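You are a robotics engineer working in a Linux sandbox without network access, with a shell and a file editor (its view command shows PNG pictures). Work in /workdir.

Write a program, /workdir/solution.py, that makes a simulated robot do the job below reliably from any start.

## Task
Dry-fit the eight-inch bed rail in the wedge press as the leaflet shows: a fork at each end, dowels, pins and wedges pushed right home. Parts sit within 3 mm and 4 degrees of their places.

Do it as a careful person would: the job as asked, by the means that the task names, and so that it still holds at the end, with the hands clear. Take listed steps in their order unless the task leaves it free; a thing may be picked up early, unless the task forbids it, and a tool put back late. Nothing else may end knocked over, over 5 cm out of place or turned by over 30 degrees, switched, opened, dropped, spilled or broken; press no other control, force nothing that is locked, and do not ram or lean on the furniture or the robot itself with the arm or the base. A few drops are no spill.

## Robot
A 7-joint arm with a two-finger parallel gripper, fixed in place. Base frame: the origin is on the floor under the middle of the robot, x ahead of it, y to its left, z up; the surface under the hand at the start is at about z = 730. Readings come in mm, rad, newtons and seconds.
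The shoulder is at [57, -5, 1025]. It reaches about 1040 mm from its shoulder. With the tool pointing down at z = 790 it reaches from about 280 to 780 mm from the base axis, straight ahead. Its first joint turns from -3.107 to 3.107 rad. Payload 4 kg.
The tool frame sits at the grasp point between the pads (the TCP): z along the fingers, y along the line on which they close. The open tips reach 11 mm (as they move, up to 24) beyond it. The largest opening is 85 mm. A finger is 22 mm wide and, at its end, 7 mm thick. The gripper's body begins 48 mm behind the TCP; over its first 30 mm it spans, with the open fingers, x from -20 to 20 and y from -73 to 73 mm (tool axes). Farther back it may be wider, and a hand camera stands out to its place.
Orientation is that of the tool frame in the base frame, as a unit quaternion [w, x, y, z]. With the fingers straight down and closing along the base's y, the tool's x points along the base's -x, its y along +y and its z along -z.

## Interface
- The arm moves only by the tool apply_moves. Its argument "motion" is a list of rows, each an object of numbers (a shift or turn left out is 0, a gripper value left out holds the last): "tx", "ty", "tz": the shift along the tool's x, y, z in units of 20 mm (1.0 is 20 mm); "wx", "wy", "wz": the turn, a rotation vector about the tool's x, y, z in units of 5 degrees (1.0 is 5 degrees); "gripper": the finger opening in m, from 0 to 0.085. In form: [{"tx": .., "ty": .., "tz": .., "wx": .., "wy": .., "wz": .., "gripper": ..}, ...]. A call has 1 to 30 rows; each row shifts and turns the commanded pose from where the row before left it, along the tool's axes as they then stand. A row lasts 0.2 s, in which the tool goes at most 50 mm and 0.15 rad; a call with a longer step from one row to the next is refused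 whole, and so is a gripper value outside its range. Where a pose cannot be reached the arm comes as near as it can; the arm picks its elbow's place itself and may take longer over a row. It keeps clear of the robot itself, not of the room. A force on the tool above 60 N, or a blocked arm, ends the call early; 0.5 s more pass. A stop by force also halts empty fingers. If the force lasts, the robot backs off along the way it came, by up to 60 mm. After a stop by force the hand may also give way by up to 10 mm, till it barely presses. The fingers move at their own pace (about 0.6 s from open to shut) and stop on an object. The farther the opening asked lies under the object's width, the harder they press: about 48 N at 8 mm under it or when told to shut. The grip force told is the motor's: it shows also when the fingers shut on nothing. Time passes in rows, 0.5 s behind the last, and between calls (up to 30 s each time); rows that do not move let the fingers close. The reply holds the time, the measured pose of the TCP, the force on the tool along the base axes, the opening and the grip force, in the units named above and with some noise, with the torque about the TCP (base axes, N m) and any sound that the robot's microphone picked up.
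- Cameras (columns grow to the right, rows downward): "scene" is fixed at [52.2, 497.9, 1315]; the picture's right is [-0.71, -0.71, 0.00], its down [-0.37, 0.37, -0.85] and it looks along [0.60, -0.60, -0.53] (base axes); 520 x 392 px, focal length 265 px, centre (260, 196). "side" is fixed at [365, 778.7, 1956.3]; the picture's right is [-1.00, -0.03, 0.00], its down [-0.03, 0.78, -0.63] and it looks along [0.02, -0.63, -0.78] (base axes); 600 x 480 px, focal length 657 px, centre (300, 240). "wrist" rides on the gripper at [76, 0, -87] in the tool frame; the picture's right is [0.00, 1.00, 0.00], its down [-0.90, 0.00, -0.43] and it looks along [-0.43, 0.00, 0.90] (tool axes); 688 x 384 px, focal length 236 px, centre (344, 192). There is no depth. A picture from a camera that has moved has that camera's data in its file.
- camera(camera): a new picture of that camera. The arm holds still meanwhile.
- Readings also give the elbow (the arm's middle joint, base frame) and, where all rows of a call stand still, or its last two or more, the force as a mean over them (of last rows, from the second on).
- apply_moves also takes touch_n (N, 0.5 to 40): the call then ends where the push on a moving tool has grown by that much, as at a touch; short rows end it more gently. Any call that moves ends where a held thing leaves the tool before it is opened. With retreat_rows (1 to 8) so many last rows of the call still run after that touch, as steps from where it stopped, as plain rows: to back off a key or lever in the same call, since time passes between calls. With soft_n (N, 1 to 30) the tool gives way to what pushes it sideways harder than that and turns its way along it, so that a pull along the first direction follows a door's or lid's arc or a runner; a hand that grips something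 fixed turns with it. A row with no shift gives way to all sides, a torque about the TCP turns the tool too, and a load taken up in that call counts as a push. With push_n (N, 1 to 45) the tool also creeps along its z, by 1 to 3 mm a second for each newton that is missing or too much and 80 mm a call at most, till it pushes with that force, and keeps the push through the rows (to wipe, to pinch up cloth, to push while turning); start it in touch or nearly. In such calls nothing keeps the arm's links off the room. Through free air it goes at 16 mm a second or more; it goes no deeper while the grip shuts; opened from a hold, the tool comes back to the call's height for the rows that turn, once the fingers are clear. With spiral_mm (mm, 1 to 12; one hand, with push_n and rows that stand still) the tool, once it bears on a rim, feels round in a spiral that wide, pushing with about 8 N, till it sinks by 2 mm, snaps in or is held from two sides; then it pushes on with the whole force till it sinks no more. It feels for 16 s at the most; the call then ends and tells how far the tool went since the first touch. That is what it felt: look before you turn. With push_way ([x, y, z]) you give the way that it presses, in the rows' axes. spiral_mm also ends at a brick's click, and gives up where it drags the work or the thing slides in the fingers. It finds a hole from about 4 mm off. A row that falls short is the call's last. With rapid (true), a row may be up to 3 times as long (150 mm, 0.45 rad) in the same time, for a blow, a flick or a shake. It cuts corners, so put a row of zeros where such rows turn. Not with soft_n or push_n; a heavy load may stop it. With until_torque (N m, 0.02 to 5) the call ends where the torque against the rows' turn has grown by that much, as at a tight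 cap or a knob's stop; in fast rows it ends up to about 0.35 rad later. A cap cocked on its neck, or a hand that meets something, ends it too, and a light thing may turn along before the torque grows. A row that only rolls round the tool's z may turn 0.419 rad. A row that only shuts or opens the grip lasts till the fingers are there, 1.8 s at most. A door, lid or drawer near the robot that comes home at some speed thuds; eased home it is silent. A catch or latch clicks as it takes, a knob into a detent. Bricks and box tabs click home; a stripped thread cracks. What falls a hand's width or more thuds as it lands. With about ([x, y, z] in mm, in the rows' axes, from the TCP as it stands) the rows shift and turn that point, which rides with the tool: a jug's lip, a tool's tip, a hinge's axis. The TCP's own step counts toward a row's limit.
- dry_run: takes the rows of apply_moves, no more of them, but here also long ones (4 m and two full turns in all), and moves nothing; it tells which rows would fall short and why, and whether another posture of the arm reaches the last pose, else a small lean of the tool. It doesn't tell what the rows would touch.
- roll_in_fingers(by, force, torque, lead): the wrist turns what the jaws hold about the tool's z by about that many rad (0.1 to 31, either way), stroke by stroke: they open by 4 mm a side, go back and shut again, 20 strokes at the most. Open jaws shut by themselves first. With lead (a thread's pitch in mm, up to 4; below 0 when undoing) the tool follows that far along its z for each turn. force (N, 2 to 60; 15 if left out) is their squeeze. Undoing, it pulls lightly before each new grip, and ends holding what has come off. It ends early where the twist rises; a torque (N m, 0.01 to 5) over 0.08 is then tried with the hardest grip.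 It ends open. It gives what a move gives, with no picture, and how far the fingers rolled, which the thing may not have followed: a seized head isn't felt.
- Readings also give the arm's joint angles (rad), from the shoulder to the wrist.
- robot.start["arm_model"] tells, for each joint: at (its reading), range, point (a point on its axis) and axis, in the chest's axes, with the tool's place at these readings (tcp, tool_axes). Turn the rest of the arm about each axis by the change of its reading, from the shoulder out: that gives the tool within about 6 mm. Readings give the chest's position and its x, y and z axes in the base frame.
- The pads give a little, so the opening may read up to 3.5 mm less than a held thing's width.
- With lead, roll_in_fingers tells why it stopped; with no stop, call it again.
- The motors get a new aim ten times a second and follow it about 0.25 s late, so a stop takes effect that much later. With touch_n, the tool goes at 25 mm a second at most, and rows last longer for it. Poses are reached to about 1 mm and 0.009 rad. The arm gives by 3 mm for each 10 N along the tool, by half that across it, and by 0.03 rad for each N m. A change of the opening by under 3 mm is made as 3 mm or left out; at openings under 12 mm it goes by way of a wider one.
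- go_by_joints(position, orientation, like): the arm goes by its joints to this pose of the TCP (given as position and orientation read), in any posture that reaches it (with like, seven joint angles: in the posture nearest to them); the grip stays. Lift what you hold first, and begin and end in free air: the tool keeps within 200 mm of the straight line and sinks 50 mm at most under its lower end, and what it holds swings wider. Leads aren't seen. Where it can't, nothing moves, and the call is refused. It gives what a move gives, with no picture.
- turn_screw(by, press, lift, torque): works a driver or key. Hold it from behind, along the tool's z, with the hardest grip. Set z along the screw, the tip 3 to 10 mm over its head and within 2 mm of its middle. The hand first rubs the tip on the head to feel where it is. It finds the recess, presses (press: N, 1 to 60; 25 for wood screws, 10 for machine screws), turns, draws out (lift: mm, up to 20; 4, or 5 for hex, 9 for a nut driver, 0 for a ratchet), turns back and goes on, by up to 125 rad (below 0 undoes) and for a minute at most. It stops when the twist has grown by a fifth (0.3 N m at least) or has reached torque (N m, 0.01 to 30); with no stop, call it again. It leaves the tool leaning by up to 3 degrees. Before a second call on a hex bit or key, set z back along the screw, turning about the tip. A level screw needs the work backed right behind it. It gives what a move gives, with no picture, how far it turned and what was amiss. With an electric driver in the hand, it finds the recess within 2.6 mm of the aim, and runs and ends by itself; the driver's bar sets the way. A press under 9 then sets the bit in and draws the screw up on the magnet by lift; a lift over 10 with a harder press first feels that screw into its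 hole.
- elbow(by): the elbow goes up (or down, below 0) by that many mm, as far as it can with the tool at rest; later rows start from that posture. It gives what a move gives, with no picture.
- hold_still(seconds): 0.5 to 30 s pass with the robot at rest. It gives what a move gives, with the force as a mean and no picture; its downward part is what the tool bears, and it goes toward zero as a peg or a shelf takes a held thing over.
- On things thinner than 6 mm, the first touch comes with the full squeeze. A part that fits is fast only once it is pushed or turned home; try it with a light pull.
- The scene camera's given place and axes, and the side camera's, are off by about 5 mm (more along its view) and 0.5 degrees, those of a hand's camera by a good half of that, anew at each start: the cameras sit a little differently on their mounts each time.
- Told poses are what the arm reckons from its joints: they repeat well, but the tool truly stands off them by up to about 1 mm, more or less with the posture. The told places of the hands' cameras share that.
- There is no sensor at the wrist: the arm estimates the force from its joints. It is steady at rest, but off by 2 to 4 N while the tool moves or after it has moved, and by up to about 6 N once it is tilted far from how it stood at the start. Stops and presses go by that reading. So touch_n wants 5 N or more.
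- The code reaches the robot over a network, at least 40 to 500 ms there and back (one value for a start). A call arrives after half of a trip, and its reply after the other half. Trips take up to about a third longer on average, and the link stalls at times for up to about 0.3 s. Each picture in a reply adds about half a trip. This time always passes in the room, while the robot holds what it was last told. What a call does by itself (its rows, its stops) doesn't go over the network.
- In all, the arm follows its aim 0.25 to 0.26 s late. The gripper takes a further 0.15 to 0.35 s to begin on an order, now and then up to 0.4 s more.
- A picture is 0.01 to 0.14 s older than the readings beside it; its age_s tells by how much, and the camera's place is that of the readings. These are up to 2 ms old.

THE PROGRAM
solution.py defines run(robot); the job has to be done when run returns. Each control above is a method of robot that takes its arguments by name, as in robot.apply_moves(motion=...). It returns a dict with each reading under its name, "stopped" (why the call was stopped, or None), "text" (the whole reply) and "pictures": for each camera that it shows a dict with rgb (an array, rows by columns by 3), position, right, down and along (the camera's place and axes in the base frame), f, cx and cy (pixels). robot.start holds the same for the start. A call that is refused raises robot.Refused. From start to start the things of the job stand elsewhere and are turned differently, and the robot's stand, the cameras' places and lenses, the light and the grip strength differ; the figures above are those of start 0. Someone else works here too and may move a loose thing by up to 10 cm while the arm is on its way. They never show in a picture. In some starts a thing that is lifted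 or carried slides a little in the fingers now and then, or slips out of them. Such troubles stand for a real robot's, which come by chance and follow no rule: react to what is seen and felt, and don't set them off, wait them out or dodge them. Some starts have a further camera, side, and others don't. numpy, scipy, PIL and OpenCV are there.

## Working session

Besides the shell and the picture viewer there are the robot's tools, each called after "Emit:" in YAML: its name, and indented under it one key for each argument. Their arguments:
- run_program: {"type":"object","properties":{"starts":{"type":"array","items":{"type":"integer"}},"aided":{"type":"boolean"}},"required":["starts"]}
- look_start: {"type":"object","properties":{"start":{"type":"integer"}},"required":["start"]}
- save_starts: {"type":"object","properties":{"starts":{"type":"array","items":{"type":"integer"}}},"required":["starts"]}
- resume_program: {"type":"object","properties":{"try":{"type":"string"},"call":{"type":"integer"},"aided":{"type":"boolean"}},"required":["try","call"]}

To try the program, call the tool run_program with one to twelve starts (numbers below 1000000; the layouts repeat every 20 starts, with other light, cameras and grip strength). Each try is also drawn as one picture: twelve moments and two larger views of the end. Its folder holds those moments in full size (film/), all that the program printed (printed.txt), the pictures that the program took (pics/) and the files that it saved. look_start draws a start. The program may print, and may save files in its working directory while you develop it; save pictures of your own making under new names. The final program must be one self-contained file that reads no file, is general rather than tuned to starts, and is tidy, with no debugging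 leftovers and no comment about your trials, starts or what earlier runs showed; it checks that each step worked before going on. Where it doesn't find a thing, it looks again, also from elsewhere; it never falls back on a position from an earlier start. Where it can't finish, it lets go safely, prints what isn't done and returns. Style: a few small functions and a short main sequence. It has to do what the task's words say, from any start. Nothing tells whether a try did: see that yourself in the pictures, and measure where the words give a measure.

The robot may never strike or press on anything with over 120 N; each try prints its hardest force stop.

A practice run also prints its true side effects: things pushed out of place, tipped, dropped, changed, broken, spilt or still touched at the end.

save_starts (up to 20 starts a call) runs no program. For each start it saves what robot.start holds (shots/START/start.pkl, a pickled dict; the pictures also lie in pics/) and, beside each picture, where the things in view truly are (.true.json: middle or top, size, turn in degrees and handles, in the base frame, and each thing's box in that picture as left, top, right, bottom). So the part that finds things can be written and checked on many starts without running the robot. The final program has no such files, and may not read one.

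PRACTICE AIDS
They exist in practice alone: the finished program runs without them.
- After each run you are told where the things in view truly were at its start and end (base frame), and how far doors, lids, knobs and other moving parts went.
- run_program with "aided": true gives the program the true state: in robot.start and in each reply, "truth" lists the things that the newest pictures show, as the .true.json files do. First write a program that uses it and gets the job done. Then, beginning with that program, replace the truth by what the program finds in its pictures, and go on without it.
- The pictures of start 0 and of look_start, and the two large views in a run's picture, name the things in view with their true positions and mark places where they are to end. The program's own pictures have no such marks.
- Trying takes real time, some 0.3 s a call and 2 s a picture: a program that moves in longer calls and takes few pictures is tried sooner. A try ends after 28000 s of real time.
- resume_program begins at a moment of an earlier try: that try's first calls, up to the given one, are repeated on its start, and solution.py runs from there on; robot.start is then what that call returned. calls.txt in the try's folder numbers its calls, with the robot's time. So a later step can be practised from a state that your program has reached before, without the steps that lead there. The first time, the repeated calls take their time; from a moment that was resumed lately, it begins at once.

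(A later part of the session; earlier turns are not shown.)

```bash
cd /workdir; cat > lr.sh <<'E'
# recovery log
grep -E "^  (in |TROUBLE|find|SLID|PARK|DROP|hold|shut|TEXT)|^Stopped|^   (flat|tumbled)|^GAVE|Error|Traceback|^==" $1/log.txt | grep -v "snap\|TROUBLE.*dropped" | sed 's/  */ /g; s/\[ /[/g; s/array//g; s/joints allow[^|]*|//' | awk '/^ in /{sub(/\] \[[^]]*\] [^]]*$/,"]"); printf "%s ", $0; next} /^ (hold|shut)/{printf "%s;", $0; next} /^==/{print "== " $2; next} {print}' | cut -c1-${2:-260}
E
for s in 180 183; do echo "=== $s"; sh lr.sh runs/032_start$s; done
```

```text
=== 180
== 0
 hold wide board 1.2 [-0.01 0.07 -0.02] 34; shut 19.6 60.8 [1.1 -1.5 1. ]; in wide board [0. 0. 0.] [0.56 -0.59 0.53 -0.09 -0.12 0.06] == 1
 hold dowel 29.6 [-59.94 -9.94 0.05] 24; shut 9.6 60.1 [1.2 -0.7 1.2]; TEXT 71 mean force: [0.99, -0.26, 0.14] |  heard: thud [-0.76 0.4 0.35 1.19 -0.12 1.75 0.04]
 DROP 73 dowel [-281.78 169.92 353.55]
 flat [(0.5, ([-282., 169., 26.])), (0.36, ([-380., 163., 5.])), (0.19, ([-270., 130., 3.]))]
 find 94 dowel 0.83 0.63 [-282.04 169.25 26.14] [-0. 0. 1.]
 find truth [(([-281., 170., 26.]), 0)]
 hold dowel 29.5 [-17.51 -20. -0. ] 24; shut 9.2 60.5 [-0.1 -0.6 1.1]; in dowel [0. 0. 0.] [-0.37 -1.16 12.43 0.02 0.08 -0.36] == 2
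 hold dowel 27.8 [-119.93 -20.02 0.08] 24; shut 9.6 60.4 [-1.2 -2.4 1.5]; DROP 152 dowel [-280.85 125.51 70.81]
 flat [(0.53, ([-282., 125., 26.])), (0.24, ([-367., 113., 5.])), (0.2, ([-265., 16., 4.]))]
 find 174 dowel 0.75 0.55 [-281.25 125.06 26.06] [-0. -0. 1.]
 find truth [(([-281., 126., 26.]), 0)]
 hold dowel 27.7 [-31.95 -20. -0. ] 24; shut 9.2 60.5 [0.3 -0.9 -1. ]; in dowel [0. 0. 0.] [-1.34 -0.1 12.19 0.18 0.29 0.07] == 3
 hold dowel 9.8 [30.06 0.05 -0.06] 24; shut 9.6 60.6 [-0.8 -0.7 1.6]; TEXT 228 mean force: [-2.11, -0.5, -1.16] |  heard: thud | stops so far: 1, the hardest at 60 N [-1.14 0.5 -0.16 1.68 0.09 0.97 1.48]
 DROP 230 dowel [-325.68 168.77 155.84]
 flat [(0.59, ([-325., 169., 26.])), (0.18, ([-189., 227., 2.])), (0.08, ([-220., 219., 3.]))]
 find 251 dowel 0.83 0.63 [-325.49 169.2 26.36] [-0. -0. 1.]
 find truth [(([-325., 170., 26.]), 0)]
 hold dowel 8.9 [-149.74 0. 0. ] 24; shut 9.2 60.3 [-0.9 -0.9 0.8]; in dowel [0. 0. 0.] [-0.24 -0.34 6.76 -0.07 0.2 -0.16] == 4
 hold dowel 9.0 [-29.94 0.08 0.02] 24; shut 9.6 60.5 [0.7 -0.7 0.7]; TEXT 299 mean force: [-0.51, 0.42, 1.36] |  heard: thud | stops so far: 1, the hardest at 60 N [0.09 0.24 0.13 1.57 -0.03 1.33 -1.52]
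 DROP 301 dowel [61.22 0.43 297.01]
 flat [(0.57, ([61., 2., 174.])), (0.26, ([145., 194., 5.])), (0.16, ([-328., 125., 26.]))]
 find 321 dowel 0.85 0.54 [60.67 1.65 173.78] [0. 0. 1.]
 find truth [(([61., 2., 173.]), 0)]
 hold dowel 6.4 [6.19 -0. -0. ] 24; shut 9.2 61.1 [0.3 -0.8 1.1]; in dowel [0. 0. 0.] [0.08 -0.39 7.5 -0.38 0.01 0.16] == 5
 hold dowel 12.6 [-89.94 0.02 0.07] 24; shut 9.6 60.5 [-0.9 -0.5 1.5]; DROP 368 dowel [-369.47 169.1 70.96]
 flat [(0.3, ([-369., 170., 26.])), (0.23, ([-162., 221., 7.])), (0.2, ([-146., 222., 8.]))]
 find 392 dowel 0.4 0.2 [-369.37 170.18 29.49] [-0. -0. 1.]
 find 403 dowel 0.44 0.03 [-158.84 222.18 11.42] [-1. 0. -0.]
 flat [(0.69, ([-365., 169., 31.])), (0.54, ([-367., 169., 24.])), (0.53, ([-368., 169., 23.]))]
 find 414 dowel 0.97 0.77 [-364.43 169.3 32.19] [-0.31 -0. 0.95]
 find truth [(([-364., 170., 32.]), 18)]
 hold dowel 6.2 [-57.9 15.61 -8.9 ] 24; shut 9.6 60.9 [0.1 2.1 1.2]; in dowel [0. 0. 0.] [0.65 -0.94 12.21 0.1 -0.29 -0.15] == 6
 hold dowel 12.9 [0.06 0.07 -0.02] 24; shut 9.6 60.7 [0.5 0.2 1. ]; DROP 469 dowel [-370.49 125.37 71.07]
 flat [(0.5, ([-369., 125., 26.])), (0.07, ([-197., 220., 5.])), (0.05, ([-220., 220., 5.]))]
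 find 492 dowel 0.77 0.57 [-369.08 125.51 26.12] [-0. -0. 1.]
 find truth [(([-369., 127., 26.]), 0)]
 hold dowel 12.3 [-181.67 -0. 0. ] 24; shut 9.2 60.9 [-0.4 0.4 0.7]; in dowel [0. 0. 0.] [-0.24 -0.81 7.16 0.02 0.06 0.17] == 7
Stopped: harness end. Not fitted: narrow board, fork, fork, batten, pin, pin, wedge, wedge.
=== 183
== 0
 hold wide board 1.1 [-44.98 -0. 0. ] 34; shut 19.6 63.5 [2. -0.3 0.7]; in wide board [0. 0. 0.] [0.64 -0.48 0.76 0.14 -0.17 0.18] == 1
 hold dowel 28.8 [-104.93 -10. -0. ] 24; shut 9.6 63.6 [0.9 0.9 0.3]; TEXT 71 mean force: [-0.91, 0.86, -0.17] |  heard: thud [-1.26 0.63 0.16 0.78 -0. 1.88 0.56]
 DROP 73 dowel [-226.12 100.18 354.65]
 flat [(0.72, ([-231., 100., 22.])), (0.26, ([-281., 170., 26.])), (0.15, ([-270., 162., 5.]))]
 find 95 dowel 0.91 0.81 [-230.86 99.68 22.57] [-0. 0. 1.]
 find truth [(([-231., 100., 22.]), 0)]
 hold dowel 23.5 [-116.95 -20. -0. ] 24; shut 9.2 63.2 [1. 3.2 -1. ]; in dowel [0. 0. 0.] [-0.42 -0.99 6.91 -0.21 0.08 -0.17] == 2
 hold dowel 27.9 [-164.93 -20. -0.01] 24; shut 9.6 63.6 [2.1 -0.5 -0.3]; TEXT 143 mean force: [2.71, 0.37, 0.07] |  heard: thud, thud [-1.11 0.55 0.17 0.97 -0.43 1.71 -1.33]
 DROP 145 dowel [-47.03 12.23 354.07]
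 flat [(0.88, ([-66., 105., 5.])), (0.23, ([-277., 117., 26.])), (0.14, ([-116., 235., 4.]))]
 find 169 dowel 1.01 1.01 [-65.87 105.17 5.16] [-1. 0. 0.]
 find truth [(([-66., 105., 5.]), 90)]
 PARK dowel [-42. 110. 4.65] [-1. -0. -0.]
 hold dowel 44.1 [-76.03 -0. -0. ] 22; shut 9.2 63.7 [0.7 -1.3 -0.1]; in dowel [0. 0. 0.] [0.04 -0.28 0.85 -0.21 0.12 0.15]  flat [(0.73, ([-19., 111., 5.])), (0.12, ([-276., 129., 4.])), (0.11, ([-57., 95., 6.]))]
 find 210 dowel 1.02 0.82 [-19.75 110.52 5.12] [-1. -0. 0.]
 find truth [(([-20., 111., 5.]), 90)]
 hold dowel 96.2 [45.25 60. -0. ] 22; shut 9.6 63.8 [1.7 2.2 0.2]; in dowel [0. 0. 0.] [-0.42 -0.67 7.41 -0.15 -0.03 -0.01] == 3
 hold dowel 9.6 [-14.93 -0. 0. ] 24; shut 9.6 63.5 [1.6 -0.5 1.6]; TEXT 261 mean force: [0.42, -1.22, 0.17] |  heard: thud, thud [-1.12 0.56 -0.14 0.9 0.07 1.68 1.71]
 DROP 263 dowel [-83.73 9.06 353.35]
 flat [(0.76, ([-83., 140., 4.])), (0.13, ([-326., 170., 26.])), (0.08, ([-17., 235., 4.]))]
 find 285 dowel 0.96 0.91 [-83.41 140.4 4.65] [-1. -0. 0.]
 find truth [(([-84., 141., 5.]), 90)]
 PARK dowel [-42. 110. 4.65] [-1. -0. -0.]
 hold dowel 45.6 [-49. 0. -0.] 22; shut 9.2 63.4 [2.2 -0.8 0.3]; in dowel [0. 0. 0.] [-0.28 -0.87 0.38 -0.02 -0.08 0. ]  flat [(0.66, ([-20., 109., 5.])), (0.1, ([-269., 130., 4.])), (0.08, ([-281., 124., 4.]))]
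 find 326 dowel 0.91 0.71 [-20.29 109.08 4.91] [-1. 0. 0.]
 find truth [(([-21., 109., 5.]), 90)]
 hold dowel 98.4 [45.27 60. 0. ] 22; shut 9.2 63.3 [3.9 1.2 1. ]; in dowel [0. 0. 0.] [0.36 -0.42 14.85 0.04 0.13 -0.04] == 4
 hold dowel 8.9 [-74.93 -0.01 -0. ] 24; shut 9.6 63.9 [0.6 0. 2.1]; TEXT 385 mean force: [0.2, -1.53, 1.5] |  heard: thud | stops so far: 1, the hardest at 60 N [-0.94 0.56 0.44 0.92 -0.23 1.7 -0.58]
 DROP 387 dowel [-127.13 23.07 353.93]
 flat [(0.12, ([-325., 125., 26.])), (0.06, ([-270., 16., 5.])), (0.03, ([-61., 219., 3.]))]
 flat [(0.26, ([-133., 26., 20.])), (0.24, ([-132., 28., 30.])), (0.19, ([-123., 37., 39.]))]
 find 409 dowel 0.62 0.2 [-127.43 30.12 27.88] [-0.96 0. 0.29]
 find 420 dowel 0.62 0.2 [-133.8 26.6 27.9] [-0.98 -0. -0.17]
 flat [(0.24, ([-320., 116., 26.])), (0.12, ([-267., 10., 5.])), (0.11, ([-325., 114., 5.]))]
 find 441 dowel 0.38 0.18 [-322.86 115.17 25.8 ] [-0. -0. 1.]
 flat [(0.24, ([-127., 33., 24.])), (0.22, ([29., 27., 32.])), (0.18, ([36., 27., 18.]))]
 find 453 dowel 0.54 0.23 [-127.75 31.76 24.38] [-0.77 -0. 0.64]
 find 465 dowel 0.41 0.07 [32.86 27.55 31.12] [-0.89 0.01 -0.45]
 flat [(0.44, ([-365., 117., 5.])), (0.3, ([-381., 132., 5.])), (0.27, ([-381., 162., 5.]))]
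 find 486 dowel 0.51 0.01 [-363.35 115.23 16.09] [-1. -0. 0.]
 find 498 dowel 0.57 -0.2 [-380.63 131.87 18.07] [-1. 0. 0.]
 flat [(0.12, ([-305., 13., 30.])), (0.1, ([-435., -90., 56.])), (0.1, ([-409., -95., 60.]))]
 flat [(0.78, ([1., -51., 3.])), (0.74, ([141., -51., 3.])), (0.57, ([-117., -51., 4.]))]
 find 519 dowel 0.89 0.89 [2.35 -50.69 1.4 ] [-1. -0. -0.]
 find truth [(([-115., 19., 39.]), 23)]
GAVE UP 519 the dowel can't be gripped
== stuck4
 hold dowel 12.7 [-134.93 -0. -0.01] 24; shut 9.6 63.4 [0.4 0.7 0.3]; TEXT 534 mean force: [0.87, -1.22, 1.29] |  heard: thud | stops so far: 1, the hardest at 60 N [-1.52 0.62 0.34 0.8 -0.2 1.75 -0.58]
 DROP 536 dowel [-369.05 169.08 353.82]
 flat [(0.33, ([-378., 169., 39.])), (0.32, ([-372., 169., 26.])), (0.11, ([-270., 165., 5.]))]
 find 559 dowel 0.45 0.22 [-379.11 170.3 34.12] [-0.13 0. 0.99]
 find 571 dowel 0.6 0.4 [-369.65 169.06 18.12] [-0.21 -0. 0.98]
 find truth [(([-396., 169., 15.]), 125), (([-115., 19., 39.]), 23)]
 hold dowel 64.1 [-143.73 -27.18 -0.08] 22; TROUBLE 575 the dowel is not where it was 22.4
 flat [(0.39, ([-370., 169., 18.])), (0.36, ([-371., 169., 26.])), (0.15, ([-285., 180., 5.]))]
 find 599 dowel 0.64 0.44 [-368.77 169.13 17.04] [-0.26 -0. 0.97]
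 find truth [(([-396., 169., 15.]), 125), (([-115., 19., 39.]), 23)]
 hold dowel 65.3 [-175.32 -12.94 -7.6 ] 22; TROUBLE 605 the dowel is not where it was 22.4
 flat [(0.32, ([-370., 169., 27.])), (0.29, ([-372., 169., 17.])), (0.16, ([-287., 181., 5.]))]
 find 629 dowel 0.56 0.36 [-369.61 168.91 18.37] [-0.21 0. 0.98]
 find 641 dowel 0.6 0.4 [-368.85 168.81 16.25] [-0.29 0. 0.96]
 find truth [(([-396., 169., 15.]), 125), (([-115., 19., 39.]), 23)]
 hold dowel 66.8 [36.68 16.86 -0. ] 22; shut 0.0 50.9 [0.7 -0.5 -0.4]; TROUBLE 653 the dowel is not where it was 22.0
 flat [(0.46, ([-368., 169., 16.])), (0.32, ([-371., 169., 26.])), (0.16, ([-378., 164., 5.]))]
 find 675 dowel 0.6 0.4 [-367.83 168.87 14.08] [-0.37 0. 0.93]
 find 687 dowel 0.6 0.4 [-369.77 169.11 18.85] [-0.21 0. 0.98]
 find truth [(([-396., 169., 15.]), 125), (([-115., 19., 39.]), 23)]
 hold dowel 34.1 [37.96 1.84 -0.07] 24; TEXT 697 mean force: [-0.47, -0.42, 1.48] |  stops so far: 1, the hardest at 60 N | stopped in row 1: the held thing left the tool; the commanded pose is now the measured one [-1.77 0.9 -0.17 1.4 0.14 0.88 2.27]
 shut 0.0 50.8 [-0.6 -0.4 1.5]; TROUBLE 699 the dowel is not where it was 24.0
 flat [(0.32, ([-377., 164., 5.])), (0.29, ([-371., 169., 19.])), (0.29, ([-370., 169., 26.]))]
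 find 721 dowel 0.74 -0.08 [-380.57 163.11 17.59] [-1. 0. 0.]
 find 733 dowel 0.51 0.31 [-368.8 168.98 16.75] [-0.32 0. 0.95]
 flat [(0.22, ([-305., 18., 25.])), (0.12, ([-306., 25., 26.])), (0.11, ([-305., 26., 27.]))]
 find 745 dowel 0.65 0.14 [-305.34 17.27 24.05] [-1. -0. -0.]
 flat [(0.34, ([-369., 169., 18.])), (0.28, ([-369., 170., 26.])), (0.26, ([-382., 133., 5.]))]
 find 767 dowel 0.47 0.27 [-369.57 168.93 19.3 ] [-0.24 -0. 0.97]
 find 779 dowel 0.45 0.25 [-369.3 169.02 23.66] [-0. -0. 1.]
 flat [(0.15, ([-412., -100., 68.])), (0.13, ([-435., -90., 57.])), (0.12, ([-309., 15., 39.]))]
 flat [(0.22, ([-370., 169., 19.])), (0.16, ([-370., 170., 27.])), (0.09, ([-340., 130., 5.]))]
 find 802 dowel 0.45 0.25 [-369.82 169.04 19.41] [-0.22 0. 0.97]
 flat [(0.22, ([-127., 33., 25.])), (0.21, ([-131., 31., 41.])), (0.2, ([36., 34., 28.]))]
 find 814 dowel 0.51 0.17 [-128.32 29.42 23.52] [-0.75 0. 0.67]
 find 825 dowel 0.52 0 [-130.71 33.26 48.94] [-0.37 0. 0.93]
 flat [(0.77, ([3., -51., 3.])), (0.73, ([-69., -51., 4.])), (0.69, ([-43., -51., 4.]))]
 find 845 dowel 0.93 0.93 [8.69 -50.77 1.91] [-1. -0. -0.]
 find truth [(([-624., 93., 5.]), 90), (([-115., 19., 39.]), 23)]
GAVE UP 845 the dowel can't be gripped
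== stuck5
 hold dowel 12.8 [-134.93 -0. -0.01] 24; shut 9.6 64.0 [1.3 -1.5 0.5]; TEXT 860 mean force: [0.46, -0.84, 0.64] |  heard: thud | stops so far: 1, the hardest at 60 N [-1.47 0.71 0.3 1. -0.2 1.46 -0.63]
 DROP 862 dowel [-368.34 125.07 241.36]
 flat [(0.3, ([-370., 124., 26.])), (0.15, ([-376., 165., 5.])), (0.1, ([-364., 182., 5.]))]
 find 885 dowel 0.49 0.29 [-369.44 125.01 23.7 ] [-0. 0. 1.]
 flat [(0.22, ([-373., 129., 35.])), (0.2, ([-343., 166., 20.])), (0.17, ([-343., 166., 19.]))]
 find 897 dowel 0.33 0.01 [-371.44 130.86 44.95] [-0.42 0. 0.91]
 flat [(0.62, ([-382., 162., 4.])), (0.35, ([-370., 124., 26.])), (0.12, ([-373., 123., 39.]))]
 find 920 dowel 0.82 0.24 [-381.21 161.62 1.71] [-1. -0. -0.]
 find 932 dowel 0.62 0.42 [-369.77 124.91 17.51] [-0.17 0. 0.98]
 find truth [(([-624., 93., 5.]), 90), (([-115., 19., 39.]), 23), (([-392., 124., 17.]), 132)]
 hold dowel 63.7 [-94.66 -8.66 5.04] 22; TROUBLE 939 the dowel is not where it was 21.6
 flat [(0.84, ([-624., 93., 5.])), (0.58, ([-270., 163., 5.])), (0.43, ([-370., 125., 17.]))]
 find 959 dowel 0.99 0.99 [-624.62 92.64 4.51] [-1. -0. 0.]
 find truth [(([-624., 93., 5.]), 90), (([-115., 19., 39.]), 23), (([-392., 124., 17.]), 132)]
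 PARK dowel [30. 110. -0.2] [-0. -0. 1.]
 hold dowel 42.7 [-275.56 -30. 0. ] 22; shut 9.6 63.4 [0.3 -0.4 0.4]; in dowel [0. 0. 0.] [0.67 0.31 0.83 0.35 0.53 -0.19]  flat [(0.58, ([31., 110., 22.])), (-0.01, ([71., 219., 2.])), (-0.01, ([-78., 219., 2.]))]
 find 1000 dowel 0.91 0.71 [30.91 109.8 22.62] [-0. -0. 1.]
 find truth [(([31., 110., 22.]), 0), (([-115., 19., 39.]), 23), (([-392., 124., 17.]), 132)]
 hold dowel 6.7 [-92.21 0. -0. ] 24; shut 9.2 64.2 [0. -1.1 1.1]; in dowel [0. 0. 0.] [0.46 -0.99 14.8 -0.28 0.14 0.21] == 7
Stopped: harness end. Not fitted: narrow board, fork, fork, batten, pin, pin, wedge, wedge.
```

```bash
cd /workdir && sh lr.sh runs/032_start185
```

```text
== 0
 hold wide board 1.3 [-45.08 -0.02 -0.1 ] 34; shut 19.5 54.9 [0.1 0.3 1.7]; in wide board [0. 0. 0.] [0.01 0.03 0.39 0.08 0.06 -0.03] == 1
 hold dowel 29.9 [-105.14 -19.92 -0.07] 24; shut 9.6 54.7 [1.4 -0.9 0.2]; TEXT 72 mean force: [-1.74, 2.08, 0.58] |  heard: thud [-0.77 0.44 -0.11 1.43 0.41 1.34 1.35]
 DROP 74 dowel [-108.86 -0.45 268.94]
 flat [(0.5, ([-108., -0., 174.])), (0.16, ([-283., 170., 26.])), (0.11, ([-269., 113., 25.]))]
 find 94 dowel 0.91 0.53 [-108.29 -0.05 173.65] [-0. 0. 1.]
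 find truth [(([-107., 0., 173.]), 0)]
 hold dowel 23.5 [2.85 -20. -0. ] 24; shut 9.1 55.1 [-2. 1.4 2.2]; in dowel [0. 0. 0.] [-0.13 -0.66 7.15 -0.19 0.01 -0.15] == 2
 hold dowel 28.1 [-165.12 -19.9 0.03] 24; shut 9.6 55.4 [0.2 -0.7 1.9]; DROP 145 dowel [107.75 0.41 241.74]
 flat [(0.57, ([108., 2., 174.])), (0.19, ([314., -67., 23.])), (0.16, ([155., 235., 5.]))]
 find 168 dowel 0.9 0.65 [107.84 2.18 173.58] [-0. 0. 1.]
 find truth [(([108., 3., 173.]), 0)]
 hold dowel 21.2 [-94.24 -20. -0. ] 24; shut 9.6 54.7 [0. 0.2 2.1]; in dowel [0. 0. 0.] [-0.41 -0.98 12.25 0.17 0.04 0.21] == 3
 hold dowel 9.5 [-15.13 -0.07 -0.08] 24; shut 9.6 55.1 [-2.3 0.6 0.6]; DROP 221 dowel [-324.62 169.57 70.34]
 flat [(0.61, ([-325., 169., 26.])), (0.33, ([-380., 164., 4.])), (0.31, ([-364., 180., 4.]))]
 find 242 dowel 0.83 0.63 [-325. 168.82 25.31] [-0. 0. 1.]
 find truth [(([-324., 169., 25.]), 0)]
 hold dowel 12.0 [-188.62 0. 0. ] 24; shut 9.1 54.9 [-0.1 -0.5 1.5]; in dowel [0. 0. 0.] [0.38 -0.43 11.53 0.17 -0.06 -0.02] == 4
 hold dowel 8.9 [-75.13 0.03 -0.1 ] 24; shut 9.6 55.0 [-1. -1.1 1.5]; TEXT 298 mean force: [1.97, 1.19, 2.15] |  heard: thud, thud [-0.33 0.44 0.41 1.3 -0.17 1.44 -1.64]
 DROP 300 dowel [59.59 -0.08 295.44]
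 flat [(0.91, ([51., -132., 5.])), (0.91, ([51., -132., 5.])), (0.88, ([51., -132., 5.]))]
 find 323 dowel 0.98 0.97 [51.36 -131.81 5.04] [-1. -0. -0.]
 find truth [(([53., -131., 5.]), 90)]
 PARK dowel [7.99 -130. 4.61] [-1. -0. 0.]
 hold dowel 44.8 [27.2 0. 0. ] 22; shut 9.6 55.0 [0.8 1.8 0.6]; in dowel [0. 0. 0.] [0.12 -0.73 0.17 0.1 0.12 0.05]  flat [(0.74, ([30., -134., 5.])), (0.74, ([30., -134., 5.])), (0.73, ([30., -135., 5.]))]
 find 367 dowel 0.97 0.77 [29.99 -134.51 4.94] [-1. -0. 0.]
 find truth [(([32., -134., 5.]), 90)]
 PARK dowel [230. -130. -0.2] [0. -0. 1.]
 hold dowel 40.5 [-135.36 -30. 0. ] 22; shut 9.1 55.2 [-1.5 0.9 1.2]; TEXT 382  the forearm leant on something, up to 21 N | stops so far: 1 | stopped in row 19: the arm was blocked (forearm on something outside); the commanded pose is now the measured one [-1
 TROUBLE 382 the arm was stopped on its way: stopped in row 19: the arm was blocked (forearm on something outside); the commanded pose is now the measured one 9.1
 in dowel [0. 0. 0.] [-0. 0.4 -0.14 -0.03 -0.02 -0.2 ]  flat [(0.75, ([29., -135., 5.])), (0.73, ([29., -135., 5.])), (0.73, ([29., -135., 5.]))]
 find 415 dowel 0.95 0.75 [29.54 -134.7 5. ] [-1. 0. -0.]
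 find truth [(([31., -135., 5.]), 90)]
 PARK dowel [230. -130. -0.2] [0. -0. 1.]
 hold dowel 52.3 [-135.39 -30. 0. ] 22; shut 9.1 54.2 [0.7 1.6 2.3]; TEXT 429  the forearm leant on something, up to 25 N | stops so far: 2 | stopped in row 19: the arm was blocked (forearm on something outside); the commanded pose is now the measured one [-1.
 TROUBLE 429 the arm was stopped on its way: stopped in row 19: the arm was blocked (forearm on something outside); the commanded pose is now the measured one 9.1
 in dowel [0. 0. 0.] [-0.04 -0.41 -0.26 0.32 -0.07 0.15]  flat [(0.76, ([29., -136., 5.])), (0.74, ([29., -136., 5.])), (0.74, ([29., -136., 5.]))]
 find 463 dowel 0.95 0.75 [28.81 -136.03 5.06] [-1. 0. -0.]
 find truth [(([30., -135., 5.]), 90)]
 PARK dowel [180. -170. -0.2] [0. -0. 1.]
 hold dowel 58.7 [44.66 30. -0. ] 22; shut 9.1 55.0 [0. 1.4 1.9]; in dowel [0. 0. 0.] [0.41 -0.8 -0.11 -0.16 -0.34 -0.03]  flat [(0.65, ([180., -171., 22.])), (0.37, ([373., -89., 22.])), (0.24, ([357., -89., 6.]))]
 find 508 dowel 0.95 0.75 [180.18 -170.83 22.92] [-0. 0. 1.]
 find truth [(([181., -170., 22.]), 0)]
 hold dowel 6.7 [1.17 0. -0. ] 24; shut 9.6 54.7 [-1.9 1. 2. ]; in dowel [0. 0. 0.] [0.36 -0.68 7.43 -0.25 -0.4 -0.18] == 5
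 hold dowel 12.8 [-45.13 -0.02 -0.1 ] 24; shut 9.6 54.6 [-1.7 0.8 3.4]; TEXT 556 mean force: [-1.16, 0.95, 0.54] |  heard: thud | stops so far: 2 [-1.2 0.39 0.14 1.17 -0.05 1.59 1.04]
 DROP 558 dowel [-269.42 57.06 352.61]
 flat [(0.7, ([-199., 67., 4.])), (0.3, ([-369., 125., 26.])), (0.14, ([-389., 236., 4.]))]
 find 578 dowel 0.85 0.77 [-199.13 66.79 4.23] [-1. -0. -0.]
 find truth [(([-198., 67., 5.]), 90)]
 PARK dowel [-470. 110. -0.2] [-0. -0. 1.]
 hold dowel 41.8 [33.17 45. 0. ] 22; shut 9.1 55.1 [-1. 0.3 3.1]; in dowel [0. 0. 0.] [-0.29 -0.86 -0.92 -0.37 0.1 -0.07]  flat [(0.49, ([-471., 111., 21.])), (0.05, ([-619., 223., 3.])), (0.02, ([-268., 131., 4.]))]
 find 625 dowel 0.89 0.69 [-470.69 110.94 22.16] [-0. 0. 1.]
 find truth [(([-470., 111., 21.]), 0)]
 hold dowel 6.5 [-114.6 -0. 0. ] 24; shut 9.1 54.3 [-2.3 2.1 4. ]; in dowel [0. 0. 0.] [0.44 -0.14 7.42 -0.21 -0.17 -0.01] == 6
 hold dowel 12.8 [-135.13 0.1 -0.02] 24; shut 9.6 54.2 [-1. -0.8 3.1]; TEXT 674 mean force: [-2.67, 0.95, 3.42] |  heard: thud | stops so far: 2 [-0.91 0.41 -0.33 1.15 0.13 1.59 1.27]
 DROP 676 dowel [-4.95 0.56 353.55]
 flat [(0.58, ([-5., 1., 174.])), (0.22, ([-279., 5., 4.])), (0.21, ([-276., 8., 4.]))]
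 find 697 dowel 0.85 0.6 [-4.9 1.36 173.88] [-0. 0. 1.]
 find truth [(([-4., 2., 173.]), 0)]
 hold dowel 7.1 [48.39 -0. 0. ] 24; shut 9.1 54.6 [-0.7 0.8 2.3]; in dowel [0. 0. 0.] [-0.12 -0.4 15.06 0.14 -0.1 -0.13] == 7
Stopped: harness end. Not fitted: narrow board, fork, fork, batten, pin, pin, wedge, wedge.
```

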